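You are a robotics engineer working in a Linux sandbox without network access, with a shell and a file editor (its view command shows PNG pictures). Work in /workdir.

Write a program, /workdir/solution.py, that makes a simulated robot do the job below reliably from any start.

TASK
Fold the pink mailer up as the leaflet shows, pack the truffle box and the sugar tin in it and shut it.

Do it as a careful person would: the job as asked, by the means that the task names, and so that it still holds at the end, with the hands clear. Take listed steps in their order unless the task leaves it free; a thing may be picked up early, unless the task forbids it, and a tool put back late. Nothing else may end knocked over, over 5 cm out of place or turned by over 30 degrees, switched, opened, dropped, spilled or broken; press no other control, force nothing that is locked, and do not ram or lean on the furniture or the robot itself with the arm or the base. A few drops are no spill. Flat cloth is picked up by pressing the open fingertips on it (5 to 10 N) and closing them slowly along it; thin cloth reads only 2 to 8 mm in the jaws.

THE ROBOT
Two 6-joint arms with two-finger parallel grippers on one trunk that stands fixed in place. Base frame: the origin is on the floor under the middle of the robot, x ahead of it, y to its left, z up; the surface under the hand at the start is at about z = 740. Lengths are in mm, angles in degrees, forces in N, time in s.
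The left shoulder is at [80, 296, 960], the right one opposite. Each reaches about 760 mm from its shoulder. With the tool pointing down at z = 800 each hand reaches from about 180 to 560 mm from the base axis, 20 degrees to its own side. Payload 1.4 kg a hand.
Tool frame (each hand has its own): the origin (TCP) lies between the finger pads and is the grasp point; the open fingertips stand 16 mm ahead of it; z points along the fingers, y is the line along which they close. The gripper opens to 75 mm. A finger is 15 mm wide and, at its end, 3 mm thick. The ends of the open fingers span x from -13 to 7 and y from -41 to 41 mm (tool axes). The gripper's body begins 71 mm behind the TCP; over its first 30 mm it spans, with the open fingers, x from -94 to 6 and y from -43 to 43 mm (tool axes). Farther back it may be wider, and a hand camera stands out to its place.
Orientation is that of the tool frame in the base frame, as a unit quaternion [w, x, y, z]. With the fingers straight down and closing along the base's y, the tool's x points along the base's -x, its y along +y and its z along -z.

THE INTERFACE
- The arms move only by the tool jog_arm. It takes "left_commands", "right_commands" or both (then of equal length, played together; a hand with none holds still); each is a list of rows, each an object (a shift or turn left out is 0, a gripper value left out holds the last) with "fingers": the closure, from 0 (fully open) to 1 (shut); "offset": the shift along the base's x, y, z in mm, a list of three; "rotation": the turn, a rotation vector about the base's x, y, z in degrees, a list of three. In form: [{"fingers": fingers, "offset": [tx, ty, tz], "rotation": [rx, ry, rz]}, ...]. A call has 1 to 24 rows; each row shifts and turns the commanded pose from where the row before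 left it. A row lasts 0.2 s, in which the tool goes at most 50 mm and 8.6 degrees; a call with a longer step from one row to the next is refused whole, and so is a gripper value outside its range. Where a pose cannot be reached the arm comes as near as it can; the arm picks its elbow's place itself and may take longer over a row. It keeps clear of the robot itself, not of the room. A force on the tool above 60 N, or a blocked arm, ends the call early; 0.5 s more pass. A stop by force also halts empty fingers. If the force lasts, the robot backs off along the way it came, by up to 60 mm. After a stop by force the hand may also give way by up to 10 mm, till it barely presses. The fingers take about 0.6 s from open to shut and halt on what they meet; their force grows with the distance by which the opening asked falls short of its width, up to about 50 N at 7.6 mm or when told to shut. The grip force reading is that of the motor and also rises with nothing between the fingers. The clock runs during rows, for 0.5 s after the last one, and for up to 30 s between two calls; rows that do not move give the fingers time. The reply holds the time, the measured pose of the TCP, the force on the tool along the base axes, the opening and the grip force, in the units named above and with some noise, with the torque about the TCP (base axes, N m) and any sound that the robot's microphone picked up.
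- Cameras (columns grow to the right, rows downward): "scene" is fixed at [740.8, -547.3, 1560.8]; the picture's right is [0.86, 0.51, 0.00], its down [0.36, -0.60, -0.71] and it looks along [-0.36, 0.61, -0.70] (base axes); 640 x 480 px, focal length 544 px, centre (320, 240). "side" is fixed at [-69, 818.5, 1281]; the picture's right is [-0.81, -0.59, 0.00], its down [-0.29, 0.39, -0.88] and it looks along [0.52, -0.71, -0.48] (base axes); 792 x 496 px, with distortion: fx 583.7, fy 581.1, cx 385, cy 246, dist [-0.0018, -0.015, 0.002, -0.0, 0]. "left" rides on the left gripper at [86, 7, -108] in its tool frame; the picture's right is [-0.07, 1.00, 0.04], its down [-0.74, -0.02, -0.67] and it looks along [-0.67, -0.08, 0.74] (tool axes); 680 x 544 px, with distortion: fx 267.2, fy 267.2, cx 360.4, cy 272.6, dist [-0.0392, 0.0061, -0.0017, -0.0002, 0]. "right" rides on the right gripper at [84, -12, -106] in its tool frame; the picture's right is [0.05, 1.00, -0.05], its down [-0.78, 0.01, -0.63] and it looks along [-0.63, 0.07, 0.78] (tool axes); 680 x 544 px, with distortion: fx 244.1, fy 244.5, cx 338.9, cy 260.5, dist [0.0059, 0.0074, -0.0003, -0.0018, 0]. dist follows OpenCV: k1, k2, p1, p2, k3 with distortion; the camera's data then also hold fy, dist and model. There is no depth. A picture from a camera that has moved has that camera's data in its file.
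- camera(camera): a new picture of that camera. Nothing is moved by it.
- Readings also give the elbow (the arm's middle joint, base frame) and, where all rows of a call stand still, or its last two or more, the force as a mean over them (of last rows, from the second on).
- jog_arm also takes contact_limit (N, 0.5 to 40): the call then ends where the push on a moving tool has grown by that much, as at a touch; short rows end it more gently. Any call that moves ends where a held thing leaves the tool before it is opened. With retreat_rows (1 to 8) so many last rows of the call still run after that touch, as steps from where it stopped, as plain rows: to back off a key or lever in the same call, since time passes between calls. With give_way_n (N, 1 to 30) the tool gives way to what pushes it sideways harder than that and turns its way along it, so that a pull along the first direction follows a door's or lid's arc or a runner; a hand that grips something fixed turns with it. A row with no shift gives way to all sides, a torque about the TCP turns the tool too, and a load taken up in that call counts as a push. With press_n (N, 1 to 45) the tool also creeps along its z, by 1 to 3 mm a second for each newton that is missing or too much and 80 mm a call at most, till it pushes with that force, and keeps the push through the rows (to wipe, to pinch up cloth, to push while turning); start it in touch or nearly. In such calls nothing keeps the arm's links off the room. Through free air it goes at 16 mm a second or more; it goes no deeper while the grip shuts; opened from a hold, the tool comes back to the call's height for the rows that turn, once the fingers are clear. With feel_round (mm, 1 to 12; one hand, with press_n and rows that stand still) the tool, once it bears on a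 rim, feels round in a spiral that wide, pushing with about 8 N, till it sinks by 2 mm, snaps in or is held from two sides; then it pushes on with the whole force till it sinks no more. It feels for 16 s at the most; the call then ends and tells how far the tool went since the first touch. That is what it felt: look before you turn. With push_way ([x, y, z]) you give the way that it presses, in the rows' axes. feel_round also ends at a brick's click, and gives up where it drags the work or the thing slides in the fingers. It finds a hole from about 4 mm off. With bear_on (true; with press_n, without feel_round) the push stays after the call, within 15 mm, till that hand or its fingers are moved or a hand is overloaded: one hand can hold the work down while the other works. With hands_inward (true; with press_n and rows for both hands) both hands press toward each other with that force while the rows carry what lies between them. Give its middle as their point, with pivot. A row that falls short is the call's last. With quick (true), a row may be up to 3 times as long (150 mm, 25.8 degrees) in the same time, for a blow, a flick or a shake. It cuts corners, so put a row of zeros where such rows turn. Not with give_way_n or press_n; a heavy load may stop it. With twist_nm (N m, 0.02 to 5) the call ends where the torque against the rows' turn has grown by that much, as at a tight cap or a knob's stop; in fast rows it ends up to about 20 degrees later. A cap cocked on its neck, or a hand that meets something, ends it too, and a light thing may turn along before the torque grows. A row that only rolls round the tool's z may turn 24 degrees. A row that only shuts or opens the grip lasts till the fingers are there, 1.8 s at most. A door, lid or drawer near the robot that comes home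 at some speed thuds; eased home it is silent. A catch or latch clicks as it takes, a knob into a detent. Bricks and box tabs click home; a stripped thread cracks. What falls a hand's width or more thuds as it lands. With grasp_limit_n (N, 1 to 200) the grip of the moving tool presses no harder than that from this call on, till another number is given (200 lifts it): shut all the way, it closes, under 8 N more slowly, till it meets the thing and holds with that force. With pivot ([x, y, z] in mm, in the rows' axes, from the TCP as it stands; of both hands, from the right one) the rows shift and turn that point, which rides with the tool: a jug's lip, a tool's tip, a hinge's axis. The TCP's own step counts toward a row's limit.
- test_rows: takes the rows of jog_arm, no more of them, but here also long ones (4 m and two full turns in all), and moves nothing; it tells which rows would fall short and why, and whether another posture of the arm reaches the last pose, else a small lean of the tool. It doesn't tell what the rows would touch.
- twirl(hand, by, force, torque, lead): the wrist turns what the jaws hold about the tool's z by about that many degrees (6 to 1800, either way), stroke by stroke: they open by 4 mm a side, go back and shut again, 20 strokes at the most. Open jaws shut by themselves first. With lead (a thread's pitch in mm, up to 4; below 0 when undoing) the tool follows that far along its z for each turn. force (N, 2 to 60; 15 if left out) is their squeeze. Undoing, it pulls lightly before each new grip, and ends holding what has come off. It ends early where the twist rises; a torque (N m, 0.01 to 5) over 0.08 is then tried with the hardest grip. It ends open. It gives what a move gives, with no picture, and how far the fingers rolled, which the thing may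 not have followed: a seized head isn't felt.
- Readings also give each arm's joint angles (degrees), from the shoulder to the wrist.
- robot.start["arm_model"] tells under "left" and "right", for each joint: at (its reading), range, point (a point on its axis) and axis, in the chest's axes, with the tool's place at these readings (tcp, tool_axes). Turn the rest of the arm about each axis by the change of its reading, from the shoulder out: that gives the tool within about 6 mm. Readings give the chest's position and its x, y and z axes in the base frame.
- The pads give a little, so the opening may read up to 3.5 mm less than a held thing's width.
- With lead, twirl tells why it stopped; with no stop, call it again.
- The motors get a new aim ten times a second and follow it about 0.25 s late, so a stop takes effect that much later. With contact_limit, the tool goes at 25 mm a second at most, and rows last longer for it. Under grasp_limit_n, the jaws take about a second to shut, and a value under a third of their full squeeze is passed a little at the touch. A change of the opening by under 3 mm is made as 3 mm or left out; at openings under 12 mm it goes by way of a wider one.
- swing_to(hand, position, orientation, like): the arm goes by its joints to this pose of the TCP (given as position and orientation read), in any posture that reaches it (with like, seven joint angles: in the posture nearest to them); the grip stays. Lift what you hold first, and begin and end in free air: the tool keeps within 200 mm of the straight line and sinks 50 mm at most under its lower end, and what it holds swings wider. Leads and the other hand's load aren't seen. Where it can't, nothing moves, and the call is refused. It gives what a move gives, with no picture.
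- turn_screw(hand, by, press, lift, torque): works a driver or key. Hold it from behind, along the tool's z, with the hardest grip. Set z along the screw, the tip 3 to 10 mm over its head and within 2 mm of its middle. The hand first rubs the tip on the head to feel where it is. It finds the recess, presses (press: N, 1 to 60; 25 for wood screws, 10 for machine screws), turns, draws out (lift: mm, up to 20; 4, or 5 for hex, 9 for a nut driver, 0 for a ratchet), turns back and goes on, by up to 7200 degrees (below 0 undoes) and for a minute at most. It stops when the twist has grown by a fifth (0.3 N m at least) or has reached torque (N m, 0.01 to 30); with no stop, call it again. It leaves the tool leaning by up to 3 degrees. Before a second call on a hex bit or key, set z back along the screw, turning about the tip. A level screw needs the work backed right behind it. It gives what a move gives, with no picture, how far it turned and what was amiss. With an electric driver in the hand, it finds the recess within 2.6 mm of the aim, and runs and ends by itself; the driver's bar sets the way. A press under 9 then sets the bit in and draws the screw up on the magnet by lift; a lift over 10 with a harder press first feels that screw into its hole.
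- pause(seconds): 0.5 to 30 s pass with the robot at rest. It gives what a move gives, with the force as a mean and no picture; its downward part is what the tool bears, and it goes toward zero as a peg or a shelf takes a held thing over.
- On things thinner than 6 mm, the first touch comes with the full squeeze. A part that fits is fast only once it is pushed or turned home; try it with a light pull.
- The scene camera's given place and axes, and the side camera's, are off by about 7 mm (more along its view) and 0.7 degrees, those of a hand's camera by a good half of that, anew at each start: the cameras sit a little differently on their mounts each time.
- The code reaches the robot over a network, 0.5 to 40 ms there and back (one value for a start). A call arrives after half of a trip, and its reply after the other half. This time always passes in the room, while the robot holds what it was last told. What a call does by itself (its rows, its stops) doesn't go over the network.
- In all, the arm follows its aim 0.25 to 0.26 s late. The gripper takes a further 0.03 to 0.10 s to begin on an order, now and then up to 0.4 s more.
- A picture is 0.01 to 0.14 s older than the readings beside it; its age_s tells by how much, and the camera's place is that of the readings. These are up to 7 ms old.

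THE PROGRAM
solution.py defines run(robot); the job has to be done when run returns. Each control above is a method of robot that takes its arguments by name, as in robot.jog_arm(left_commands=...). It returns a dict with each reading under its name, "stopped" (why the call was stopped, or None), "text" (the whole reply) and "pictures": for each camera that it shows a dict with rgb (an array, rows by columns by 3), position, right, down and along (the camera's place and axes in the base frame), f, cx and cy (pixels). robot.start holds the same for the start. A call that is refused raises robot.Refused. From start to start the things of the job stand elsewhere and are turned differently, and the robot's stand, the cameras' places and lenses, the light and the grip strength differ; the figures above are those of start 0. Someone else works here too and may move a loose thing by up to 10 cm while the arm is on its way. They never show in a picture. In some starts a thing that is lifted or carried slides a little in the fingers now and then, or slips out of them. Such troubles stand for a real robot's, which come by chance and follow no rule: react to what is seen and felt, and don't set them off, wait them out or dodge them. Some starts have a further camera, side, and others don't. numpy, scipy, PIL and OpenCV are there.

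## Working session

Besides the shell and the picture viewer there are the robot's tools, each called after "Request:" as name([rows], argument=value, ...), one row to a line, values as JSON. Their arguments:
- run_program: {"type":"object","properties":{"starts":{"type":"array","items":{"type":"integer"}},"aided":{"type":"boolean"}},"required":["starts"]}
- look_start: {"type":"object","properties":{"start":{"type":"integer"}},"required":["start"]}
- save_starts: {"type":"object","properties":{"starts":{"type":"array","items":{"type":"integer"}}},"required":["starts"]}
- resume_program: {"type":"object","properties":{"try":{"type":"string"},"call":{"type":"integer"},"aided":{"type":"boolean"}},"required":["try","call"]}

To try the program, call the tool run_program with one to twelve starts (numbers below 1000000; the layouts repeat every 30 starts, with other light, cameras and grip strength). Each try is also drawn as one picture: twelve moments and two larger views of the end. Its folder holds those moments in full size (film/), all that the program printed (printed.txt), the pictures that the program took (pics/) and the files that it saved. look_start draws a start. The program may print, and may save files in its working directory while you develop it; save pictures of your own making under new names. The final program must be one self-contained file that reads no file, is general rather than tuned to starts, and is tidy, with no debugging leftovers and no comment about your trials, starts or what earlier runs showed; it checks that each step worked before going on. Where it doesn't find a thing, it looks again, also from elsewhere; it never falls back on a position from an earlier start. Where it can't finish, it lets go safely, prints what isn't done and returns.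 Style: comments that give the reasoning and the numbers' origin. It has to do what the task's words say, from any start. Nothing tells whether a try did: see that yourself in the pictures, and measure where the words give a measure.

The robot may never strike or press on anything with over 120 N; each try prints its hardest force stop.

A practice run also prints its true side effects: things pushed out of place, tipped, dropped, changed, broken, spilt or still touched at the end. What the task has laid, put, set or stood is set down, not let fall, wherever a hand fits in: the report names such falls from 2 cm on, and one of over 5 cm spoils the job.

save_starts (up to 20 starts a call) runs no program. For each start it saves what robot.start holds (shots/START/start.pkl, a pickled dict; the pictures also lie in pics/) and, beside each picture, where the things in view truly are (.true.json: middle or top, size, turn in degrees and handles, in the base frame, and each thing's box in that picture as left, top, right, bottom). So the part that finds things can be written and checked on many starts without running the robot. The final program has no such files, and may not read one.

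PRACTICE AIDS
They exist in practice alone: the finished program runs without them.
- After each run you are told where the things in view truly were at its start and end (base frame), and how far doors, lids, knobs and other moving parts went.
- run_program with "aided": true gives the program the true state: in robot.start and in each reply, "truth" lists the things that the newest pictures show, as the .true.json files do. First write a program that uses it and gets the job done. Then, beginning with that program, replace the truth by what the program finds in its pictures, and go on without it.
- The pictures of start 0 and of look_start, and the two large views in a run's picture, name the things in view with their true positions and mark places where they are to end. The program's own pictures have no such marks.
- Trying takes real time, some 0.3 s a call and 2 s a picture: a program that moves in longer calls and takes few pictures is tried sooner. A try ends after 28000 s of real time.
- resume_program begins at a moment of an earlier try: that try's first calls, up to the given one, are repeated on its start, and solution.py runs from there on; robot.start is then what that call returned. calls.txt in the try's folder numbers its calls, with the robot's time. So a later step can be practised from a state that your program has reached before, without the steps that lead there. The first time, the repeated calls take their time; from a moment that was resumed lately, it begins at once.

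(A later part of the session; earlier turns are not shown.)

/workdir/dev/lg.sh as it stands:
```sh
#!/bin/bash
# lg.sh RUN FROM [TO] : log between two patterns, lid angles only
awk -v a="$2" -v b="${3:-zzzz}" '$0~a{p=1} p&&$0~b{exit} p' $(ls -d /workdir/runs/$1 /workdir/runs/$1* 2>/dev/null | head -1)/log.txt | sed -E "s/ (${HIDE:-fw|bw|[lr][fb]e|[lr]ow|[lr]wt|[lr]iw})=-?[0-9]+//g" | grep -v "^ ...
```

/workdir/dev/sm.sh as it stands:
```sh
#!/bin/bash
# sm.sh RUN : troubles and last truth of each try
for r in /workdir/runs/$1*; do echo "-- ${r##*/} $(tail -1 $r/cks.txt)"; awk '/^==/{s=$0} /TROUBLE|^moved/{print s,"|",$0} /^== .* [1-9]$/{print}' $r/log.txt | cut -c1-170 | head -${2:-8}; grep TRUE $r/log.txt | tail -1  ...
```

```bash
cd /workdir; cat src/h_strokes.py src/i_flaps.py
```

```text
# ------------------------------------------------------------------------------------------------
# Working with one hand while the other holds.  A stroke is a list of stages: an aim for the working
# hand, and the mailer as it is then.  A plan makes a stroke for a mailer.
# ------------------------------------------------------------------------------------------------


def choose(options, room_of, enough=6):
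    """The first of the options that leaves enough room, or else the one that leaves most."""
    best = (-np.inf, None)
    for option in options:
        least = np.inf
        for room in room_of(option):
            least = min(least, room)
            if least <= best[0]:
                break
        best = max(best, (least, option), key=lambda entry: entry[0])
        if best[0] >= enough:
            break
    explain(*best) if best[0] < enough else 0
    if best[0] < -4:
        raise Trouble("the hands find no room")
    return best[1]


def presses(rig, arm, point, force, gap):
    """Ways for a hand to press the card down with both fingertips at a point."""
    for lean, turn in itertools.product((15, 28, 40), (0, 25, -25, 45, -45, 75, -75)):
        toward = heading(arm_root(arm.side) - point) + turn
        press = Aim(point, tool_axes(toward, lean * vec(cos(toward), sin(toward))), gap, (6.5, 0, 16), -force * EZ)
        if rig.room(arm, press) > 0:
            yield press


def floor_holds(rig, arm, stages, rows=(0, 12, 24, -20, 33), columns=(0, 20, -20, 45, -45, 70, -70), gaps=(40, 70)):
    """Holds on the flat card, each after the aim that leads to it.  Those near the line of the stroke's push
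    come first; with open jaws and 30 N a hold stands about 1 N m of twist."""
    points = [rig.mailer.point(x * arm.sign, y, HALF_CARD) for y in rows for x in columns]
    twists = [max(abs(np.cross(aim.point - point, aim.force)[2]) for aim, _ in stages) for point in points]
    force = 12 + 1.4 * max(norm(aim.force) for aim, _ in stages)
    for twist, point in sorted(zip(twists, points), key=lambda entry: entry[0]):
        for press in presses(rig, arm, point, force, gaps[-1] if twist > 500 else gaps[0]) if twist < 1100 else ():
            yield press.slack(30 * EZ), press


def side_panels(side):
    return [f"{side} {part}" for part in ("outer wall", "wall top", "inner wall", "front ear", "back ear")]


def wall_grip(mailer, side, gap, lift=0, lean=0):
    """Jaws astride a side wall, the outer finger along its outside, the palm just on its top."""
    sign = SIDES[side]
    return Aim(mailer.point(sign * (OUTER_X + HALF_CARD), -34, 72 + lift),
               mailer.axes @ rot_y(sign * lean) @ tool_axes(-90, (0, -40)), gap, PALM - sign * max(gap, ROLLED_WALL) / 2 * EY)


def wall_holds(rig, arm, stages):
    """The hold on a finished side wall."""
    hold = wall_grip(rig.mailer, arm.side, ROLLED_WALL - 2.5).but(force=-12 * EZ)
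    yield hold.slack(70 * EZ - 30 * hold.axes[:, 2]).but(gap=44), hold


def front_holds(rig, arm, stages):
    """Jaws on the front wall, with the hand leaning out of the lid's way, just clear of the side wall."""
    for lean in (45, 38, 52):
        axes = rig.mailer.axes @ tool_axes(90 - 90 * arm.sign, (lean * arm.sign, 0))
        hold = Aim(rig.mailer.point((76 - 28 * sin(lean) / cos(lean)) * arm.sign, -WALL_Y, 48), axes, 0, force=-15 * EZ)
        yield hold.slack(20 * EZ - 25 * axes[:, 2]).but(gap=30), hold


def rim_holds(rig, arm, stages, rows=(-22, -30), gap=44):
    """Both fingertips on a side wall's top.  Too far in they still rest on it, but too far out they slip off."""
    for lean, row in itertools.product((55, 49, 60), rows):
        axes = rig.mailer.axes @ tool_axes(90 - 90 * arm.sign, (lean * arm.sign, 0))
        hold = Aim(rig.mailer.point(89 * arm.sign, row, WALL_HEIGHT + 1.5), axes, gap, (7, 0, 16), -18 * EZ)
        yield hold.slack(24 * EZ), hold


def coarse_first(stroke):
    """The stages in the order in which room is checked: the ends, then ever more between."""
    return [stroke[0], stroke[-1], *(stroke[k] for k in sorted(range(1, len(stroke) - 1), key=lambda k: -(k & -k)))]


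def take_hold(rig, holder, above, hold):
    """The hand stops just short of its hold, so that what it is off to the side can be made up for."""
    near = above.toward(hold.slack().but(gap=above.gap), 0.7)
    rig.move(holder, above, near, speed=12)
    show(rig, holder, "near")
    hold = hold.but(np.clip(near.point - holder.point, -5, 5) * (1, 1, 0))
    holder.way_out = [hold.slack(), hold.slack().but(gap=above.gap), above]
    landing = hold.but(force=-2 * EZ)
    rig.move(holder, *holder.way_out[1::-1], landing, landing, hold, speed=15)
    show(rig, holder, "hold")
    if holder.point[2] < hold.point[2] - 15:
        raise Trouble(f"the {holder.side} hand has slipped off")


def set_up(rig, arm, plans, touching, holds=floor_holds, creases=()):
    """Picks a plan and brings the hand to its start.  The other hand takes hold of the mailer, unless it
    already holds it.  Gives the stroke's aims, for the mailer as it is seen from there."""
    holder, before = rig.other(arm), rig.mailer
    holding = holder.aim.force.any()

    def options():
        for plan in plans:
            stages = coarse_first(plan(before))
            if all(rig.room(arm, aim, None, state, touching) > -4 for aim, state in stages):
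                for above, hold in [(holder.aim, holder.aim)] if holding else holds(rig, holder, stages):
                    yield plan, stages, above, hold

    def room_of(option):
        _, stages, above, hold = option
        yield from (rig.room(arm, aim, braced(hold, aim), state, touching) for aim, state in stages)
        if not holding:
            yield from (rig.room(holder, above, aim, state) for aim, state in stages[:2])
            astride = hold.but(gap=above.gap)
            lift = 8 * EZ * (hold.point[2] > rig.table + 20)
            yield from (rig.room(holder, braced(astride, aim).but(lift), None, state) for aim, state in stages)

    plan, stages, above, hold = choose(options(), room_of)
    note(getattr(plan, "keywords", ""), place(inverse(before.pose), hold.point)[:2], before.axes.T @ hold.axes[:, 2] * 10)
    if holding:
        rig.travel(arm, stages[0][0])
        look(rig, arm, creases=creases)
    else:
        rig.bring({holder: above, arm: stages[0][0]})
        look(rig, arm, holder, creases=creases)
        if not is_at(rig, before.pose, 2.5):
            raise Trouble("the mailer has moved")
        above, hold = (aim.carried(rig.mailer.pose @ inverse(before.pose)) for aim in (above, hold))
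        take_hold(rig, holder, above, hold)
    return [aim for aim, _ in plan(rig.mailer)]


def braced(hold, aim):
    """The hold, pushing against the working hand: the card slides easily on the table."""
    return hold.but(force=vec(*-0.7 * aim.force[:2], hold.force[2])) if hold.force[2] and (aim.force.any() or hold.force[:2].any()) else hold


def work(rig, arm, *aims, **options):
    holder = rig.other(arm)
    rig.follow({arm: aims, holder: [braced(holder.aim, aim) for aim in aims]}, **options)


def drive(rig, arm, aims, parts, most, repeats=1, **options):
    """Works through the aims in some parts.  Creases differ, so the push that was missing at the end of one
    part, up to `most`, is added in the next.  The last aim is repeated while the hand stays short of it."""
    ways, extra = [unit(way + 1e-9) for way in np.gradient([aim.point for aim in aims], axis=0)], 0
    for part in [*np.array_split(range(len(aims)), parts), *[[-1]] * repeats]:
        work(rig, arm, *(aims[k].but(force=aims[k].force + extra * ways[k]) for k in part), **options)
        extra = np.clip(extra + arm.lack @ ways[part[-1]], 0, most)
        if CHUNK or repeats > 1: show(rig, arm)
        if part[-1] == -1 and (aims[-1].point - arm.point) @ ways[-1] < 3:
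            break


def track(rig, arm, aims, extra):
    """Keeps the hand on its path: at every second aim the push that is added to the planned one is corrected,
    up to 4 N.  Gives its last value."""
    for k in range(0, len(aims), 2):
        work(rig, arm, *(aim.but(force=aim.force + extra) for aim in aims[k:k + 2]), speed=10)
        show(rig, arm); truth(rig, arm.side)
        if norm(arm.aim.point - arm.point) > 30:
            raise Trouble(f"the {arm.side} hand has left its path")
        extra = extra + 0.8 * arm.lack
        extra = extra / max(1, norm(extra) / 4)
    return extra


def let_go(rig, holder):
    way_out, holder.way_out = holder.way_out, []
    rig.move(holder, *way_out, speed=20)


def finish_stroke(rig, arm, expected):
    """Lets go, and measures the creases that are expected to have come to rest at new angles."""
    let_go(rig, rig.other(arm))
    for name, angle in expected.items():
        rig.mailer = rig.mailer.bent(name, angle)
    look(rig, arm, rig.other(arm), creases=list(expected))


# ------------------------------------------------------------------------------------------------
# Folding the tray.  The card keeps only a good half of any bend, somewhat more if it is held for some
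# seconds.  So a flap that is to stand upright by itself has to be folded nearly flat first.
# ------------------------------------------------------------------------------------------------

HAND_OVER = 46  # the back wall's angle when it goes from one hand to the other


def crease_torque(mailer, name, angle):
    """About what it takes (N mm) to bend a crease to this angle, as felt by the arm.  A crease is springy
    up to where it was bent before, a fresh one for 8 degrees, and it softens as it is bent farther."""
    rest = max(mailer.angles[name], 0)
    strength = PANEL[name].crease_length * np.interp(angle, (45, 110), (1.8, 1.0)) * (0.6 if "inner" in name else 1)
    return strength * np.clip((angle - rest) / ((30 if "inner" in name else 8) + 0.85 * rest), 0, 1)


def side_angles(side, outer, top, inner):
    return {f"{side} outer wall": outer, f"{side} wall top": top, f"{side} inner wall": inner}


def hook(mailer, arm, panel, tilt, pitch, way_round=1, gap=36):
    """Jaws that open across a crease on the table.  The aim's point is the tip of the outer finger's inner face."""
    homeward = way_round * panel.axis * np.sign(mailer.way(*panel.axis) @ (arm_root(arm.side) - mailer.middle))
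    axes = mailer.axes @ tool_axes(heading(homeward), tilt * panel.away + pitch * homeward)
    at = vec(2 + min(pitch, 4.5), math.copysign(gap / 2, axes[:, 1] @ mailer.way(*panel.away)), 16)
    return Aim(mailer.middle, axes, gap, at)


def scoop_stroke(mailer, arm, name, last, across, pitch, push):
    """A fingertip pushes on the cut edge of a flat flap and lifts it by friction."""
    panel, stages = PANEL[name], []
    spot, finger = panel.spot(panel.length, across), hook(mailer, arm, panel, 6, pitch)
    for angle in np.r_[0:10:2.5, steps(10, last, 5)]:
        state = mailer.folded({name: angle})
        force = state.way(*(crease_torque(mailer, name, angle) / panel.length * EZ - push * panel.away), on=name)
        stages.append((finger.but(point=state.point(*spot, on=name), force=force), state))
    # The flap follows the finger back, instead of snapping.
    behind, rest = mailer.way(*panel.away), mailer.folded({name: last / 2})
    back = [(aim.but(force=0.3 * aim.force), state) for aim, state in stages[::-2] if state.angles[name] > 0.6 * last]
    return [(stages[0][0].slack(8 * behind + 30 * EZ), mailer), *stages, *back,
            (finger.but(point=rest.point(*spot, on=name) + 10 * behind + 30 * EZ), rest)]


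def fold_stroke(mailer, arm, name, last, across, pitch, tilt):
    """A finger gets behind the edge of a flap that stands off the table, and folds it over."""
    panel, stages = PANEL[name], []
    for angle in steps(mailer.angles[name], last, 8):
        state, finger = mailer.folded({name: angle}), hook(mailer, arm, panel, np.interp(angle, (40, 90), (tilt, 12)), pitch)
        depth = min(0.27, 0.6 * sin(min(angle, 90))) * panel.length
        normal = state.way(*EZ, on=name)
        # At first the flap's edge bears on the finger's face, later the fingertip on the flap's face.
        inward, push = (finger.axes[:, 2], finger.axes[:, 1]) if angle < 78 else (-state.way(*panel.away, on=name), normal)
        force = push / (push @ normal) * crease_torque(mailer, name, angle) / (panel.length - 8)
        stages.append((finger.but(point=state.point(*panel.spot(panel.length, across), on=name) + depth * inward,
                                  force=force), state))
    # The flap follows the finger back, instead of snapping up.
    back = [(aim.slack(), state) for aim, state in stages[::-2] if state.angles[name] > 0.6 * last]
    behind = stages[0][0].slack(mailer.way(*panel.away) * 10)
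    return [(behind.but(30 * EZ), mailer), (behind, mailer), *stages, *back, (back[-1][0].but(35 * EZ), back[-1][1])]


def holds_for(name):
    return partial(floor_holds, rows=(85, 40, 20)) if PANEL[name].parent == "back wall" else floor_holds


def scoop(rig, arm, name, last, acrosses, seconds):
    """Lifts a flat flap off the table.  That takes up to 3 N, so with a friction of 0.6 a push of 5 N.  From
    about 10 N on the soft fingertip rides up over the edge.  A further attempt tries another push."""
    push = (6.8, 8.4, 5.6, 10, 7.5)[rig.attempt % 5]
    plans = (partial(scoop_stroke, arm=arm, name=name, last=last, across=across, pitch=pitch, push=push)
             for pitch in (8, 0, 16, 24) for across in acrosses)
    start, at_edge, *aims = set_up(rig, arm, plans, [name], holds_for(name))
    highest = int(np.argmax([aim.point[2] for aim in aims[:-1]]))
    behind = rig.mailer.way(*PANEL[name].away)
    # The fingertip sticks to the table, so it may only just touch it on its way to the edge.
    outside = at_edge.slack(5 * behind)
    work(rig, arm, start, outside.but(6 * EZ), outside.but(-1.5 * EZ), speed=12)
    floor = np.clip((arm.point - outside.point)[2] - 1.5, -4, 0) * EZ
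    work(rig, arm, at_edge.but(floor, force=at_edge.force - 2.5 * EZ), speed=4, rest=2)
    show(rig, arm)
    found = floor + behind * np.clip((arm.point - at_edge.point) @ behind, -5, 1)
    drive(rig, arm, [aim.but(found) for aim in aims[:highest + 1]], 1, 1.5, speed=12)
    rig.robot.pause(seconds=seconds)
    work(rig, arm, *aims[highest + 1:], speed=20)
    finish_stroke(rig, arm, {name: 0.47 * last})


def fold_over(rig, arm, name, last, acrosses, seconds):
    """Folds a flap that stands off the table to the angle `last`, and keeps it there for a while."""
    plans = (partial(fold_stroke, arm=arm, name=name, last=last, across=across, pitch=pitch, tilt=tilt)
             for tilt in (12, 2) for pitch in (20, 35, 5) for across in acrosses[::-1])
    aims = set_up(rig, arm, plans, [name], holds_for(name))
    deepest = max(k for k, aim in enumerate(aims) if aim.force.any())
    work(rig, arm, *aims[:deepest + 1], speed=12)
    # Beyond 135 degrees the front wall's ears meet the sides, and each degree takes about a newton more.
< truncated lines 277-331 >
...  highest = max(k for k, aim in enumerate(aims) if aim.force.any())
    rig.move(arm, start, astride, speed=15)
    rig.move(arm, aims[0], rest=3)
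    drive(rig, arm, aims[:highest + 1], 3, 3)
    rig.robot.pause(seconds=6)
    work(rig, arm, *aims[highest + 1:])
    finish_stroke(rig, arm, {walls[0]: 49, walls[2]: rig.mailer.bend(walls[2])})


def turn_stroke(mailer, name, last, slant):
    """Takes an upright ear by its faces from above and turns it round its crease.  A pure twist does not
    tip the wall that it hangs on.  The wrist slants away from the crease."""
    panel = PANEL[name]
    z, x = EY * cos(slant) - panel.away * sin(slant), -panel.away * cos(slant) - EY * sin(slant)

    def stage(angle, gap, off=0):
        state = mailer.folded({name: angle, panel.parent: min(mailer.angles[panel.parent], 92 if angle > 20 else 180)})
        axes = state.folded({name: max(angle, 0)}).frame(name)[:3, :3] @ np.c_[x, np.cross(z, x), z]
        return Aim(state.point(*panel.spot(40, -100) + HALF_CARD * EZ, on=name) - off * axes[:, 2], axes, gap), state

    # The wrist cannot turn much more than 150 degrees, so a flap that is bent backward is first pushed straight.
    first, rest = mailer.angles[name], 0.6 * last
    return [stage(first, 56, 50), stage(first, 56), stage(max(first, 0), 56),
            *(stage(angle, 0) for angle in np.r_[steps(max(first, 0), last, 7.5), steps(last, rest, 7.5)]),
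            stage(rest, 24), stage(rest, 24), stage(rest, 24, 50)]


def crease_front_ear(rig, arm):
    name = f"{arm.side} front ear"
    plans = (partial(turn_stroke, name=name, last=150, slant=slant) for slant in (15, 22, 8, 0, 30))
    start, astride, straight, *aims = set_up(rig, arm, plans, [name], partial(floor_holds, columns=(70, 130)), [name])
    deepest = int(np.argmax([norm(rotvec_of(aim.axes @ start.axes.T)) for aim in aims]))
    rig.move(arm, start, astride, straight, speed=15)
    rig.move(arm, aims[0], rest=3)
    work(rig, arm, *aims[:deepest + 1])
    rig.robot.pause(seconds=6)
    show(rig, arm); truth(rig, arm.side)
    work(rig, arm, *aims[deepest + 1:])
    finish_stroke(rig, arm, {"front wall": min(rig.mailer.angles["front wall"], 92), name: 88})


def ear_grip(mailer, side, spot, lean, gap, off=0):
    """A stage with the jaws on a back ear, while the hand leans toward the front."""
    ear, axes = f"{side} back ear", mailer.axes @ tool_axes(-90, (0, -lean))
    point = mailer.point(*PANEL[ear].spot(*spot) + HALF_CARD * EZ, on=ear)
    return Aim(point - off * axes[:, 2], axes, gap, PAD), mailer


def pulling(stage, y, torque):
    """The stage with the force that gives this torque about the crease at `y`."""
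    aim, state = stage
    lever = np.cross(state.way(1, 0, 0), aim.point - state.point(0, y, 0))
    return aim.but(force=lever / (lever @ lever) * torque), state


def tip_stroke(mailer, side, slant):
    """Tips the whole blank up by a back ear, round the front wall's crease.  Its weight adds 100 N mm."""
    crease = mailer.point(0, -WALL_Y, 0)

    def stage(angle, gap, off=0, pull=0):
        tipped = Mailer(motion(np.r_[0, 0, 0, mailer.way(angle, 0, 0)], crease) @ mailer.pose, mailer.angles | {"front wall": angle})
        return pulling(ear_grip(tipped, side, (41, 102), slant, gap, off), -WALL_Y, pull * (crease_torque(mailer, "front wall", angle) + 100))

    return [stage(0, 36, 45), stage(0, 36), *(stage(angle, 0, pull=1) for angle in steps(0, 40, 4)),
            *(stage(angle, 0) for angle in (30, 20, 10, 0)), stage(0, 30), stage(0, 30), stage(0, 30, 45)]


def lift_front_wall(rig, arm):
    """This crease is too long and stiff for a fingertip's friction.  So the wall is held down, and the rest lifted."""
    plans = (partial(tip_stroke, side=arm.side, slant=slant) for slant in (0, 8, 16, 24))
    start, astride, *aims = set_up(rig, arm, plans, [f"{arm.side} back ear"],
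                                   partial(floor_holds, rows=(-92,), columns=(20, 45, 0, 60), gaps=(20,)))
    rig.move(arm, start, astride, speed=15)
    rig.move(arm, astride.but(gap=0), rest=3)
    drive(rig, arm, aims[:-7], 2, 2)
    rig.robot.pause(seconds=3)
    show(rig, arm); truth(rig, "scene")
    work(rig, arm, *aims[-7:-5])
    let_go(rig, rig.other(arm))
    rig.move(arm, *aims[-5:], speed=15)
    rig.mailer = rig.mailer.folded({"front wall": 18})
    look(rig, *rig.arms, creases=["front wall"])


def pull_stroke(mailer, side, slant):
    """Turns the back wall half way up by an ear.  The grip's twist lifts the lid's weight and a little more.
    From farther back on the ear the camera would strike the front wall."""
    ear, first = f"{side} back ear", max(mailer.angles["back wall"], 0)
    grip = partial(ear_grip, side=side, spot=(41, 84))

    def stage(angle):
        state = mailer.folded({"back wall": angle, ear: np.interp(angle, (first, first + 20), (mailer.angles[ear], 90))})
        return pulling(grip(state, lean=slant + angle - first, gap=0), WALL_Y, 0.7 * crease_torque(mailer, "back wall", angle))

    return [grip(mailer, lean=slant, gap=36, off=45), grip(mailer, lean=slant, gap=36),
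            *map(stage, steps(first, max(HAND_OVER, first + 4), 5))]


def take_over_stroke(mailer, side, slant):
    """High on the ear, so that the fingers will clear the front ear."""
    grip = partial(ear_grip, side=side, spot=(35, 106), lean=slant)
    return [grip(mailer, gap=36, off=45), grip(mailer, gap=36), grip(mailer.folded({f"{side} back ear": 90}), gap=0)]


def hold_back_wall(rig, arm, angle):
    """Turns the back wall to this angle by the ear in the jaws.  The hand then acts like a weight of 7 N that hangs
    in front of the crease, which keeps the wall up and the tray down without any push along the table."""
    mailer, holds = rig.mailer, []
    for stage in steps(mailer.angles["back wall"], angle, 4):
        pose = motion(np.r_[0, 0, 0, mailer.way(stage - mailer.angles["back wall"], 0, 0)], mailer.point(0, WALL_Y, 0)) @ arm.aim.pose
        point = mailer.point(EAR_X * arm.sign, WALL_Y - np.interp(stage, (HAND_OVER, 88), (52, 38)), 45)
        holds.append(Aim(point, pose[:3, :3], 0, place(inverse(pose), point), -7 * EZ))
    rig.move(arm, *holds, speed=8)
    rig.mailer = mailer.folded({"back wall": angle, f"{arm.side} back ear": 90})
    free = holds[-1].slack().but(gap=30)
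    arm.way_out = [free.but(gap=0), free, free, free.but(-50 * free.axes[:, 2])]
    show(rig, arm); truth(rig, "scene")


def raise_back_wall(rig, arm):
    """No hand can turn with the wall all the way, so the other one turns it half way and then hands it over.
    Leaves this hand holding it."""
    helper = rig.other(arm)
    plans = (partial(pull_stroke, side=helper.side, slant=slant) for slant in (0, 3, 6, 10, 14))
    start, astride, *aims = set_up(rig, helper, plans, [f"{helper.side} back ear"])
    rig.move(helper, start, astride, speed=15)
    rig.move(helper, aims[0], rest=3)
    work(rig, helper, *aims, speed=10)
    show(rig, helper); truth(rig, "scene")
    rig.mailer = rig.mailer.folded({"back wall": max(HAND_OVER, rig.mailer.angles["back wall"] + 4)})
    hold_back_wall(rig, helper, rig.mailer.angles["back wall"])
    let_go(rig, arm)
    plans = (partial(take_over_stroke, side=arm.side, slant=slant) for slant in (2, 6, -2, 10))
    start, astride, grip = set_up(rig, arm, plans, [f"{arm.side} back ear"], creases=["back wall"])
    rig.move(arm, start, astride, speed=15)
    rig.move(arm, grip, rest=3)
    hold_back_wall(rig, arm, rig.mailer.angles["back wall"])
    let_go(rig, helper)
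    rig.park(helper)
    # At 90 degrees the ear would stand on the base, and the wings be in the side walls' way.
    hold_back_wall(rig, arm, 88)
    # With the lid off the table there may be room for the tray at a better place.
    if not is_at(rig, goal := work_place(rig), 2):
        slide(rig, {arm: arm.aim}, moves_to(rig, goal))
        hold_back_wall(rig, arm, 88)


def plumb_stroke(mailer, side, lean):
    """Takes the front wall between the jaws for a moment, which leaves it at 88 degrees.  The side's top
    only fits if it stands between 86 (else the ear is too high) and 90."""
    sign, state = SIDES[side], mailer.folded({"front wall": 88})
    axes = mailer.axes @ tool_axes(90 - 90 * sign, (lean * sign, -2))
    grip = Aim(state.point(55 * sign, -114, 0, on="front wall"), axes, 0, PAD)
    return [(grip.but(-40 * axes[:, 2], gap=36), mailer), (grip.but(gap=36), mailer), (grip, state)]


def plumb_walls(rig, arm):
    plans = (partial(plumb_stroke, side=arm.side, lean=lean) for lean in (10, 16, 22, 30))
    start, astride, grip = set_up(rig, arm, plans, ["front wall"], creases=["back wall"])
    debug("back wall", rig.mailer.angles["back wall"]); truth(rig, "scene")
    for _ in range(3):
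        if abs(rig.mailer.angles["back wall"] - 87.5) < 2:
            break
        hold_back_wall(rig, rig.other(arm), 88)
        look(rig, arm, creases=["back wall"])
        debug("back wall", rig.mailer.angles["back wall"]); truth(rig, "scene")
    rig.move(arm, start, astride, grip, speed=15, rest=2)
    rig.move(arm, astride, astride, start)
    rig.mailer = rig.mailer.folded({"front wall": min(rig.mailer.angles["front wall"], 88)})


def roll_stroke(mailer, side, across, slant):
    """One finger pushes a side up till it leans on the front and back walls, and wipes it over the ears.
    With the other finger behind the outer wall the hand then rolls the inner wall down."""
    walls = list(side_angles(side, 0, 0, 0))
    sign, first, panel = SIDES[side], vec(*(mailer.angles[wall] for wall in walls)), PANEL[walls[2]]

    def stage(angles, off=(0, 0)):
        state, fold = mailer.folded(side_angles(side, *angles)), angles[1] + angles[2]
        # Far from the creases the push would fold them before the outer wall is up.
        radius, lean = np.interp(fold, (50, 130, 160), (22, 38, 52)), np.interp(sum(angles), (80, 190, 255), (35, 28, 0))
        late = np.clip((fold - 70) / 70, 0, 1)
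        point = state.point(*panel.spot(radius + off[0], across + (6 - across) * late) - off[1] * EZ, on=panel.name)
        behind = OUTER_X + HALF_CARD + np.interp(fold, (80, 100, 130), (25, 0, 2))
        gap = min(OPEN, (behind - sign * place(inverse(mailer.pose), point)[0]) / cos(lean)) if fold > 75 else OPEN
        push = np.interp(angles[1] - first[1], (0, 12), (0, 125)) / (radius + 5) * np.interp(fold, (110, 140), (1, 0))
        force = state.way(*push * (EZ + 0.4 * panel.away), on=panel.name) - 2 * late * EZ
        axes = mailer.axes @ rot_y(sign * lean) @ tool_axes(-90, (0, -slant - (40 - slant) * late))
        return Aim(point, axes, gap, (6, sign * gap / 2, 16), force), state

    corners = [*np.maximum.accumulate([first, (90, first[1] + 6, first[2] + 12), (90, 16, 66), (90, 16, 130)]), (90, 55, 125)]
    return [stage(first, (70, 18)), stage(first, (0, 18)), stage(first),
            *(stage(angles) for leg in zip(corners, corners[1:]) for angles in steps(*leg, 8)[1:])]


def roll_side(rig, arm):
    plans = (partial(roll_stroke, side=arm.side, across=across, slant=slant) for across in (20, 14) for slant in (42, 45))
    aims = set_up(rig, arm, plans, side_panels(arm.side), wall_holds, [f"{arm.side} outer wall"])
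    work(rig, arm, *aims, aims[-1].but(gap=0, at=aims[-1].at * vec(1, 0, 1) + arm.sign * ROLLED_WALL / 2 * EY), speed=16, rest=2)
    show(rig, arm); truth(rig, arm.side)
    rig.mailer = rig.mailer.folded(side_angles(arm.side, 90, 90, 90))


def palm_press(rig, arm, force, cant):
    """The palm presses on the rolled wall.  Shut jaws would take the load off it, so they are ajar and canted:
    a push that acts farther in makes the inner fingertip, 60 mm lower, hold the inner wall with the force
    `cant`.  Some forward push keeps the commanded hand away from the robot's body."""
    grip = wall_grip(rig.mailer, arm.side, 14, lean=-4)
    point = rig.mailer.point((87 - 60 * cant / force) * arm.sign, -38, WALL_HEIGHT)
    options = (Aim(point, grip.axes, grip.gap, place(inverse(grip.pose), point),
                   force * rig.mailer.way(-0.3 * share * arm.sign, share, -1)) for share in steps(0.1, 0.3, 0.02))
    return choose(options, lambda aim: [arm.shape_at(aim)[2]], enough=2)


def latch_side(rig, arm):
    """The roll leaves the wall's top steep and the tabs short of their slots.  It takes some 40 N on the top
    to make both click home."""
    if arm.gap > 14:  # The top has folded first, and the tabs stand on the base.  It must be free to rise.
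        rig.move(arm, arm.aim.but(gap=34), wall_grip(rig.mailer, arm.side, 34, 7), speed=8)
        rig.move(arm, wall_grip(rig.mailer, arm.side, 0, 7), rest=4)
        show(rig, arm); truth(rig, arm.side)
    if not 5 < arm.gap < 15:
        raise Trouble(f"the {arm.side} wall has not rolled in")
    heard, astride = rig.clicks, wall_grip(rig.mailer, arm.side, 14)
    rig.move(arm, astride.but(6 * EZ), astride.but(force=-8 * EZ), speed=5, rest=1)
    for force, cant in ((44, 13), (48, 17), (48, 10), (50, 22), (50, 14)):
        rig.move(arm, wall_grip(rig.mailer, arm.side, 0).but(force=-8 * EZ), rest=2)
        truth(rig, arm.side)
        rig.move(arm, palm_press(rig, arm, 10, 10), rest=2)
        rig.move(arm, palm_press(rig, arm, force, cant), speed=15, rest=6)
        show(rig, arm); truth(rig, arm.side)
        if rig.clicks < heard + 2:
            rig.move(arm, *(palm_press(rig, arm, force, less) for less in np.linspace(cant, 0, 23)))
            show(rig, arm); truth(rig, arm.side)
        rig.move(arm, astride.but(force=-8 * EZ))
        if rig.clicks >= heard + 2:
            break
    free = wall_grip(rig.mailer, arm.side, 0).but(gap=44)
    rig.move(arm, astride, free, free.but(10 * EZ), free.but(70 * EZ - 30 * free.axes[:, 2]))
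    if rig.clicks < heard + 2:
        raise Trouble(f"the tabs of the {arm.side} wall did not click")
    rig.latched.append(arm.side)


def astride_stroke(mailer, side):
    grip = wall_grip(mailer, side, 44, 8)
    return [(grip.but(70 * EZ - 30 * grip.axes[:, 2]), mailer), (grip, mailer)]


def close_side(rig, arm):
    """Until one side is closed, the other hand has to keep the back wall up."""
    holder = rig.other(arm)
    if rig.mailer.bend(f"{arm.side} inner wall") > 155:
        holds = wall_holds if rig.latched else floor_holds
        rig.move(arm, *set_up(rig, arm, [partial(astride_stroke, side=arm.side)], side_panels(arm.side), holds))
    else:
        if not rig.latched:
            raise_back_wall(rig, holder)
            plumb_walls(rig, arm)
        roll_side(rig, arm)
    latch_side(rig, arm)
    if holder.side in rig.latched:  # Now that the walls are square, the first side's top can be pressed level.
        rig.move(holder, palm_press(rig, holder, 12, 4), palm_press(rig, holder, 30, 4), speed=15, rest=4)
    rig.mailer = rig.mailer.folded(dict.fromkeys(["front wall", "back wall", *side_panels(arm.side)], 90))
    finish_stroke(rig, arm, {"lid": 0})
```

Request:
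run_program(starts=[8,15], aided=true)

```text
start 8: the program ran to its end; ended at 993 s after 554 calls; force stops 0; side effects: none; picture: runs/114_start8/film.png
truly, at the start (base frame, mm): pink mailer middle [457.0, 134.0, 751.0], turned -134.0 degrees; truffle box middle [577.0, 418.0, 761.0], turned 91.0 degrees; pink mailer inside top [460.0, 131.0, 753.0], turned -134.0 degrees; sugar tin middle [398.0, -199.0, 760.0], turned 113.0 degrees; pink mailer right inner wall middle [317.0, -9.0, 751.0], turned to 0.0 degrees (shut 90.0, open 0.0); pink mailer right wall top middle [342.0, 17.0, 751.0], turned to 0.0 degrees (shut 90.0, open 0.0); pink mailer right outer wall middle [368.0, 43.0, 751.0], turned to -0.0 degrees (shut 90.0, open 0.0); pink mailer right front ear middle [311.0, 115.0, 751.0], turned to -0.0 degrees (shut 90.0, open 0.0); pink mailer right back ear middle [441.0, -13.0, 751.0], turned to 0.0 degrees (shut 90.0, open 0.0); copper post middle [355.0, 534.0, 781.0], turned 32.0 degrees; copper post middle [319.0, 635.0, 781.0], turned -12.0 degrees; pink mailer front wall middle [391.0, 198.0, 751.0], turned to 0.0 degrees (shut 90.0, open 0.0); pink mailer right lid wing middle [513.0, -71.0, 751.0], turned to 0.0 degrees (shut 90.0, open 0.0); copper post middle [383.0, 684.0, 781.0], turned 12.0 degrees; pink mailer back wall middle [523.0, 69.0, 751.0], turned to -0.0 degrees (shut 90.0, open 0.0); copper post middle [346.0, 745.0, 781.0], turned -11.0 degrees
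truly, at the end (base frame, mm): pink mailer middle [416.0, -17.0, 751.0], turned -93.0 degrees; truffle box middle [450.0, -13.0, 764.0], turned -93.0 degrees; pink mailer inside top [420.0, -17.0, 753.0], turned -93.0 degrees; sugar tin middle [403.0, -30.0, 763.0], turned 111.0 degrees; battery middle [308.0, -368.0, 765.0], turned -119.0 degrees; battery middle [343.0, -387.0, 765.0], turned -119.0 degrees; battery rest middle [325.0, -378.0, 757.0], turned -119.0 degrees; white globe middle [447.0, -357.0, 775.0], turned 28.0 degrees; white globe middle [475.0, -409.0, 775.0], turned 28.0 degrees; white globe middle [499.0, -329.0, 775.0], turned 28.0 degrees; globe holder middle [487.0, -369.0, 756.0], turned -62.0 degrees; copper post middle [355.0, 534.0, 781.0], turned 32.0 degrees; white globe middle [527.0, -381.0, 775.0], turned 28.0 degrees; pink mailer right wall top middle [410.0, -107.0, 818.0], turned to 92.6 degrees (shut 90.0, open 0.0); pink mailer left wall top middle [421.0, 73.0, 818.0], turned to 93.8 degrees (shut 90.0, open 0.0); pink mailer right front ear middle [378.0, -105.0, 784.0], turned to 89.5 degrees (shut 90.0, open 0.0)
truly, parts that move: pink mailer right inner wall turns from 90 (shut) to 0 (open) degrees: 0 at the start, 0 to 125.2 on the way, 86.8 at the end; pink mailer right wall top turns from 90 (shut) to 0 (open) degrees: 0 at the start, 0 to 94.5 on the way, 92.6 at the end; pink mailer right outer wall turns from 90 (shut) to 0 (open) degrees: -0 at the start, -0 to 90.4 on the way, 89.6 at the end; pink mailer right front ear turns from 90 (shut) to 0 (open) degrees: -0 at the start, -77.2 to 149.3 on the way, 89.5 at the end; pink mailer right back ear turns from 90 (shut) to 0 (open) degrees: 0 at the start, 0 to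 162 on the way, 89.5 at the end; pink mailer front wall turns from 90 (shut) to 0 (open) degrees: 0 at the start, 0 to 160.9 on the way, 89.4 at the end; pink mailer right lid wing turns from 90 (shut) to 0 (open) degrees: 0 at the start, 0 to 162.6 on the way, 95 at the end; pink mailer back wall turns from 90 (shut) to 0 (open) degrees: -0 at the start, -0.9 to 91.1 on the way, 90.9 at the end
The mailer is folded, packed and shut.

start 15: the program ran to its end; ended at 1126 s after 585 calls; force stops 0; side effects: none; picture: runs/114_start15/film.png
truly, at the start (base frame, mm): pink mailer middle [480.0, 181.0, 743.0], turned -86.0 degrees; truffle box middle [711.0, 404.0, 754.0], turned 108.0 degrees; pink mailer inside top [484.0, 181.0, 745.0], turned -86.0 degrees; sugar tin middle [470.0, -187.0, 752.0], turned 55.0 degrees; copper post middle [340.0, 665.0, 773.0], turned 10.0 degrees; copper post middle [406.0, 609.0, 773.0], turned 27.0 degrees; copper post middle [372.0, 705.0, 773.0], turned 27.0 degrees; pink mailer right front ear middle [397.0, 59.0, 743.0], turned to -0.0 degrees (shut 90.0, open 0.0); copper post middle [348.0, 807.0, 773.0], turned 39.0 degrees; pink mailer right inner wall middle [493.0, -19.0, 743.0], turned to 0.0 degrees (shut 90.0, open 0.0); pink mailer right wall top middle [491.0, 17.0, 743.0], turned to 0.0 degrees (shut 90.0, open 0.0); pink mailer right outer wall middle [488.0, 54.0, 743.0], turned to -0.0 degrees (shut 90.0, open 0.0); pink mailer front wall middle [388.0, 175.0, 743.0], turned to 0.0 degrees (shut 90.0, open 0.0); pink mailer left inner wall middle [466.0, 381.0, 743.0], turned to -0.0 degrees (shut 90.0, open 0.0); pink mailer left front ear middle [381.0, 291.0, 743.0], turned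 to -0.0 degrees (shut 90.0, open 0.0); pink mailer left wall top middle [469.0, 344.0, 743.0], turned to -0.0 degrees (shut 90.0, open 0.0)
truly, at the end (base frame, mm): pink mailer middle [453.0, -5.0, 743.0], turned -88.0 degrees; truffle box middle [485.0, -7.0, 757.0], turned -88.0 degrees; pink mailer inside top [457.0, -5.0, 745.0], turned -88.0 degrees; sugar tin middle [433.0, -22.0, 755.0], turned 72.0 degrees; battery middle [501.0, -301.0, 757.0], turned -65.0 degrees; battery rest middle [519.0, -292.0, 750.0], turned -65.0 degrees; battery middle [538.0, -283.0, 757.0], turned -65.0 degrees; pink mailer left wall top middle [449.0, 85.0, 810.0], turned to 93.6 degrees (shut 90.0, open 0.0); pink mailer right wall top middle [456.0, -95.0, 810.0], turned to 91.2 degrees (shut 90.0, open 0.0); pink mailer left lid wing middle [490.0, 76.0, 871.0], turned to 94.6 degrees (shut 90.0, open 0.0); pink mailer right lid wing middle [497.0, -84.0, 871.0], turned to 93.6 degrees (shut 90.0, open 0.0); pink mailer left front ear middle [416.0, 83.0, 776.0], turned to 89.5 degrees (shut 90.0, open 0.0); pink mailer left outer wall middle [449.0, 88.0, 777.0], turned to 89.6 degrees (shut 90.0, open 0.0); pink mailer right outer wall middle [456.0, -99.0, 777.0], turned to 89.6 degrees (shut 90.0, open 0.0); pink mailer left inner wall middle [449.0, 81.0, 777.0], turned to 85.8 degrees (shut 90.0, open 0.0); pink mailer right inner wall middle [456.0, -92.0, 777.0], turned to 88.2 degrees (shut 90.0, open 0.0)
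truly, parts that move: pink mailer right front ear turns from 90 (shut) to 0 (open) degrees: -0 at the start, -75.8 to 149.4 on the way, 89.5 at the end; pink mailer right inner wall turns from 90 (shut) to 0 (open) degrees: 0 at the start, -0.1 to 126.3 on the way, 88.2 at the end; pink mailer right wall top turns from 90 (shut) to 0 (open) degrees: 0 at the start, -0.4 to 94.9 on the way, 91.2 at the end; pink mailer right outer wall turns from 90 (shut) to 0 (open) degrees: -0 at the start, -0.8 to 90.5 on the way, 89.6 at the end; pink mailer front wall turns from 90 (shut) to 0 (open) degrees: 0 at the start, 0 to 160.4 on the way, 90 at the end; pink mailer left inner wall turns from 90 (shut) to 0 (open) degrees: -0 at the start, -0 to 128.8 on the way, 85.8 at the end; pink mailer left front ear turns from 90 (shut) to 0 (open) degrees: -0 at the start, -75.8 to 149 on the way, 89.5 at the end; pink mailer left wall top turns from 90 (shut) to 0 (open) degrees: -0 at the start, -0 to 94.9 on the way, 93.6 at the end
Could not tuck in the lid: the hands find no room.
Could not tuck in the lid: the hands find no room.
Could not tuck in the lid: the hands find no room.
Could not tuck in the lid: the hands find no room.
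Could not tuck in the lid: the hands find no room.
Giving up: 5 attempts to tuck in the lid have failed. Not done: tuck in the lid, press the lid shut.
```

```bash
cd /workdir; dev/sm.sh 114; dev/lg.sh 114_start15 "== fold the tuck" | cut -c1-220 | head -70; cat src/k_lid.py
```

```text
-- 114_start15 ftf 509 925
== pack the truffle box 0 | TROUBLE the hands find no room run do_job act pack pick_up choose
== tuck in the lid 0 | TROUBLE the hands find no room run do_job act tuck_in lid_plan choose
== tuck in the lid 1
== tuck in the lid 1 | TROUBLE the hands find no room run do_job act tuck_in lid_plan choose
== tuck in the lid 2
== tuck in the lid 2 | TROUBLE the hands find no room run do_job act tuck_in lid_plan choose
== tuck in the lid 3
== tuck in the lid 3 | TROUBLE the hands find no room run do_job act tuck_in lid_plan choose
 #568 TRUE [453, -5, 743] -88 fw=90 l=-8 tf=65 lfe=90 low=90 lwt=94 liw=86 llw=95 row=90 rwt=91 riw=88 rlw=94
-- 114_start8 til 550 982
 #550 TRUE [416, -17, 751] -93 fw=89 l=86 tf=94 lfe=90 lbe=90 low=90 lwt=94 liw=86 llw=95 rfe=90 rwt=93 rlw=95
== fold the tuck flap 0
#495 look rl 0.73 [447.8 -2.2] -88.0
 #496 near l [-58.3 -60. 59.8] err [0.5 -1. -0.1] push [-0.4 -0.1 0.7] w 30.2
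 #497 hold l [-53.6 -57.1 49.8] err [1. 0.9 1.8] push [0. -0. -14.8] w 2.5
 #500 r [14.2 76.8 172.5] err [4.2 -1.6 0.8] push [-3.9 8. -2. ] w 2.2
 #501 r [14.1 77.8 172.3] err [4.1 -0.6 0.6] push [-3.3 9.7 -3.4] w 2.2
 #502 r [14.1 77.8 172.3] err [4.1 -0.6 0.6] push [-3.3 9.7 -3.4] w 2.2
 #503 TRUE [452, -5, 743] -88 l=-26 tf=111 llw=95 rlw=94
#508 look rl 0.80 [445.1 -2.8] -87.8 l=-7(+1) tf=68(+3)
 #509 TRUE [453, -5, 743] -88 l=-8 tf=65 llw=95 rlw=94
== tuck in the lid 0
 room -52 lid_plan
TROUBLE the hands find no room run do_job act tuck_in lid_plan choose
 #510 TRUE [453, -5, 743] -88 l=-8 tf=65 llw=95 rlw=94
#525 look lr 0.87 [444.6 -2.7] -87.6 l=-7(+2) tf=65(-0)
== tuck in the lid 1
 room -53 lid_plan
TROUBLE the hands find no room run do_job act tuck_in lid_plan choose
 #526 TRUE [453, -5, 743] -88 l=-8 tf=65 llw=95 rlw=94
#539 look lr 0.87 [444.6 -2.6] -87.6 l=-7(+2) tf=65(-0)
== tuck in the lid 2
 room -53 lid_plan
TROUBLE the hands find no room run do_job act tuck_in lid_plan choose
 #540 TRUE [453, -5, 743] -88 l=-8 tf=65 llw=95 rlw=94
#553 look lr 0.87 [444.5 -2.7] -87.6 l=-7(+2) tf=65(-0)
== tuck in the lid 3
 room -53 lid_plan
TROUBLE the hands find no room run do_job act tuck_in lid_plan choose
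 #554 TRUE [453, -5, 743] -88 l=-8 tf=65 llw=95 rlw=94
#567 look lr 0.87 [444.7 -2.8] -87.6 l=-7(+2) tf=65(-0)
== tuck in the lid 4
 room -53 lid_plan
TROUBLE the hands find no room run do_job act tuck_in lid_plan choose
 #568 TRUE [453, -5, 743] -88 l=-8 tf=65 llw=95 rlw=94
#581 look lr 0.87 [444.6 -2.6] -87.6 l=-7(+2) tf=65(-0)
TROUBLE 5 attempts to tuck in the lid have failed <module> run main go run do_job


# ------------------------------------------------------------------------------------------------
# The lid.
# ------------------------------------------------------------------------------------------------

LID_PARTS = ["lid", "tuck flap", "front wall"]
PRESS_RADIUS = 75  # so far from its hinge a fingertip presses the lid, while the other one hangs outside


def flap_grip(mailer, name, across, hand, gap, off=0, force=(0, 0, 0)):
    """A stage with the jaws astride a flap, or drawn back by `off`.  `hand` gives the tool's x and z in the flap."""
    axes = mailer.frame(name)[:3, :3] @ np.c_[hand[0], np.cross(hand[1], hand[0]), hand[1]]
    point = mailer.point(*PANEL[name].spot(42, across) + HALF_CARD * EZ, on=name)
    return Aim(point - off * axes[:, 2], axes, gap, force=force), mailer


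def wing_stroke(mailer, name, slant, turn):
    """Takes an upright wing by its faces and twists it round its crease by `turn`, which spares the lid's
    own crease.  From there the outer fingertip pushes it nearly flat."""
    panel = PANEL[name]
    hand = panel.away * cos(slant) - EY * sin(slant), -EY * cos(slant) - panel.away * sin(slant)

    def gripping(angle, gap, off=0):
        return flap_grip(mailer.folded({name: angle}), name, 185, hand, gap, off)

    def pushing(angle, share):
        state, axes = mailer.folded({name: angle}), gripping(turn, 0)[0].axes
        force = state.way(0, 0, share * crease_torque(mailer, name, angle) / 46, on=name)
        return Aim(state.point(*panel.spot(46, 185), on=name), axes, 24, TIP + 12 * np.cross(*hand)[2] * EY, force), state

    first = min(mailer.angles[name], turn)
    return [gripping(first, 36, 45), gripping(first, 36), *(gripping(angle, 0) for angle in steps(first, turn, 7)),
            *(pushing(angle, 1) for angle in steps(turn, 160, 7)), *(pushing(angle, 0) for angle in steps(160, 93, 10)),
            gripping(93, 30), gripping(93, 30, 48)]


def crease_wing(rig, arm):
    name = f"{arm.side} lid wing"
    plans = (partial(wing_stroke, name=name, slant=slant, turn=turn) for slant in (56, 50, 62) for turn in (88, 78))
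    start, astride, *aims = set_up(rig, arm, plans, [name], front_holds)
    pushing = [k for k, aim in enumerate(aims) if aim.force.any()]
    rig.move(arm, start, astride, speed=15)
    rig.move(arm, aims[0], rest=3)
    work(rig, arm, *aims[:pushing[0]])
    work(rig, arm, aims[pushing[0]], speed=12)
    drive(rig, arm, aims[pushing[0]:pushing[-1] + 1], 1, 6, 3, speed=12)
    rig.robot.pause(seconds=6)
    show(rig, arm); truth(rig, arm.side)
    work(rig, arm, *aims[pushing[-1] + 1:])
    finish_stroke(rig, arm, {"lid": 0, name: 93})


def tuck_stroke(mailer, sign, across, slant, turn):
    """Takes the tuck flap by its faces and twists it to 112 degrees; at 115 it would meet the wings.  The hand
    can only dip by `turn`, so the lid is leant back for the rest, and brought upright again afterward."""
    hand = sign * EX * sin(slant) - EY * cos(slant), -sign * EX * cos(slant) - EY * sin(slant)

    def stage(lid, fold, gap=0, off=0, push=0):
        state = mailer.folded({"lid": lid, "tuck flap": fold})
        return flap_grip(state, "tuck flap", across * sign, hand, gap, off, state.way(0, 0, push, on="lid"))

    lid, fold = mailer.angles["lid"], mailer.angles["tuck flap"]
    # Each of the two creases takes about 1.5 N at the lid's far end.
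    return [stage(lid, fold, 36, 45), stage(lid, fold, 36), stage(lid, fold),
            *(stage(*angles, push=-1) for angles in steps((lid, fold), (-4, turn + 4), 7)[1:]),
            *(stage(turn - angle, angle, push=-3) for angle in steps(turn + 10, 112, 7)),
            *(stage(*angles) for angles in steps((turn - 100, 100), (5, 64), 10)), stage(0, 64, 30), stage(0, 64, 30, 44)]


def crease_tuck(rig, arm):
    plans = (partial(tuck_stroke, sign=arm.sign, across=across, slant=slant, turn=turn)
             for turn in (80, 74) for slant in (38, 33, 43) for across in (10, 20))
    start, astride, *aims = set_up(rig, arm, plans, ["tuck flap"], front_holds)
    deepest = max(k for k, aim in enumerate(aims) if aim.force.any())
    rig.move(arm, start, astride, speed=15)
    rig.move(arm, aims[0], rest=3)
    drive(rig, arm, aims[:deepest + 1], 1, 3, 2, speed=12)
    rig.robot.pause(seconds=6)
    show(rig, arm); truth(rig, arm.side)
    work(rig, arm, *aims[deepest + 1:], speed=15)
    finish_stroke(rig, arm, {"lid": 0, "tuck flap": 64})


def lid_press(mailer, sign, across, lean, angle, slant, gap, force):
    """A stage with the rear fingertip on the lid, while the tuck flap slides down the front wall."""
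    hand, lid = tool_axes(90 - 90 * sign, (lean * sign, 0)), PANEL["lid"]
    state = mailer.folded({"lid": angle, "tuck flap": np.interp(angle, (67, 90), (106, 90))})
    return Aim(state.point(*lid.spot(PRESS_RADIUS, across * sign), on="lid"), mailer.axes @ rot_x(slant) @ hand,
               gap, (6, hand[1, 1] * gap / 2, 16), state.way(0, 0, force, on="lid")), state


def pressing_stroke(mailer, sign, across, lean):
    stage, first = partial(lid_press, mailer, sign, across, lean, slant=6, gap=70), min(mailer.angles["lid"], 85)
    stages = [stage(angle, force=4) for angle in steps(first, 91, 4)]
    (touching, _), (shut, state) = stages[0], stages[-1]
    return [(touching.slack(40 * EZ), mailer), (touching.slack(), mailer), *stages, (shut.slack(), state), (shut.slack(70 * EZ), state)]


def closing_strokes(mailer, sign, across, lean):
    """The jaws straddle the corner between lid and tuck flap.  First the front fingertip folds the flap to 113
    degrees; under 105 its end would land on the front wall.  Then both swing the lid over until the flap is
    15 mm inside.  Last the front fingertip comes out, while the rear one pushes on."""
    hand, lid, tuck = tool_axes(90 - 90 * sign, (lean * sign, 0)), PANEL["lid"], PANEL["tuck flap"]
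    first, loose = mailer.angles["lid"], min(mailer.angles[tuck.name], 100)

    def straddling(angle, fold, gap=None):
        state, slant = mailer.folded({"lid": angle, tuck.name: fold}), max(angle + fold / 2 - 88, 0)
        on_flap = np.interp(fold, (loose, 113), (0, 3.2))
        on_lid = (crease_torque(mailer, "lid", angle) - on_flap * (45 + lid.length * cos(fold))) / 100 * (angle > first)
        gap = gap or min((45 * sin(fold) + 12) / cos(angle - slant), OPEN)
        force = state.way(0, 0, on_flap, on=tuck.name) + state.way(0, 0, on_lid, on="lid")
        return Aim(state.point(*tuck.spot(45, across * sign), on=tuck.name), mailer.axes @ rot_x(slant) @ hand,
                   gap, (6, -hand[1, 1] * gap / 2, 16), force), state

    def swinging(angles):
        return [straddling(angle, 113, 2 * 45 * cos(113 / 2)) for angle in angles]

    press, upright = partial(lid_press, mailer, sign, across, lean), min(first, 48)
    held = np.clip(first / 0.58, 36, 62)
    return ([(straddling(first, loose)[0].slack(25 * EZ), mailer), straddling(first, loose),
             *(straddling(upright, fold) for fold in (*np.linspace(loose, 113, 5)[1:], 113, 113)),
             *swinging(steps(upright, held, 5)[1:])],
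            swinging(steps(held, 67, 5)[1:]),
            [press(68, 26, 47, 4), press(70, 10, 47, 4), *pressing_stroke(mailer.folded({"lid": 72}), sign, across, lean)[2:]])


def lid_plan(rig, arm, stroke, stages_of=list):
    plans = (partial(stroke, sign=arm.sign, across=across, lean=lean) for lean in (30, 38, 22) for across in (10, 25, 40))
    return choose(plans, lambda plan: (rig.room(arm, aim, None, state, LID_PARTS) for aim, state in stages_of(plan(rig.mailer))), 3)


def press_home(rig, arm, stroke):
    """Presses the lid down, and feels how far it comes up again: that shows only poorly in pictures."""
    *aims, slack, clear = (aim for aim, _ in stroke)
    rig.move(arm, *aims, speed=10)
    show(rig, arm); truth(rig, "right")
    if arm.point[2] > slack.point[2] + 30:
        raise Trouble("the lid does not go down")
    # The flap wedges against the front wall on its last millimetres.
    rig.move(arm, slack.but(force=-(14 + 3 * rig.attempt) * EZ), speed=10)
    rig.robot.pause(seconds=15)
    show(rig, arm); truth(rig, "right")
    rig.move(arm, aims[-1], speed=10)
    shut = min(arm.point[2], slack.point[2] + 3)
    show(rig, arm); truth(rig, "right")
    rig.move(arm, slack, slack.but(25 * EZ), speed=10, rest=8)
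    truth(rig, "right")
    rig.move(arm, slack.but(force=-EZ), speed=6)
    rig.felt_lid = 91 - heading((PRESS_RADIUS, arm.point[2] - shut))
    show(rig, arm); truth(rig, "right"); debug("felt", rig.felt_lid)
    rig.move(arm, clear)
    rig.mailer = stroke[-1][1]
    inspect(rig, ["lid"])


def tuck_in(rig, arm):
    """The other hand holds the tray at a front corner, where the wing comes last, until the push goes straight down."""
    plan = lid_plan(rig, arm, closing_strokes, itertools.chain.from_iterable)
    aims = set_up(rig, arm, [lambda mailer: plan(mailer)[0]], LID_PARTS, partial(rim_holds, rows=(-38,), gap=22))
    folding, swinging, pressing = plan(rig.mailer)
    extra = track(rig, arm, aims, np.zeros(3))
    rig.mailer = folding[-1][1]
    let_go(rig, rig.other(arm))
    rig.park(rig.other(arm))
    track(rig, arm, [aim for aim, _ in swinging], extra)
    press_home(rig, arm, pressing)


def press_lid(rig, arm):
    plan = lid_plan(rig, arm, pressing_stroke)
    rig.bring({arm: plan(rig.mailer)[0][0]})
    look(rig, *rig.arms)
    press_home(rig, arm, plan(rig.mailer))
```

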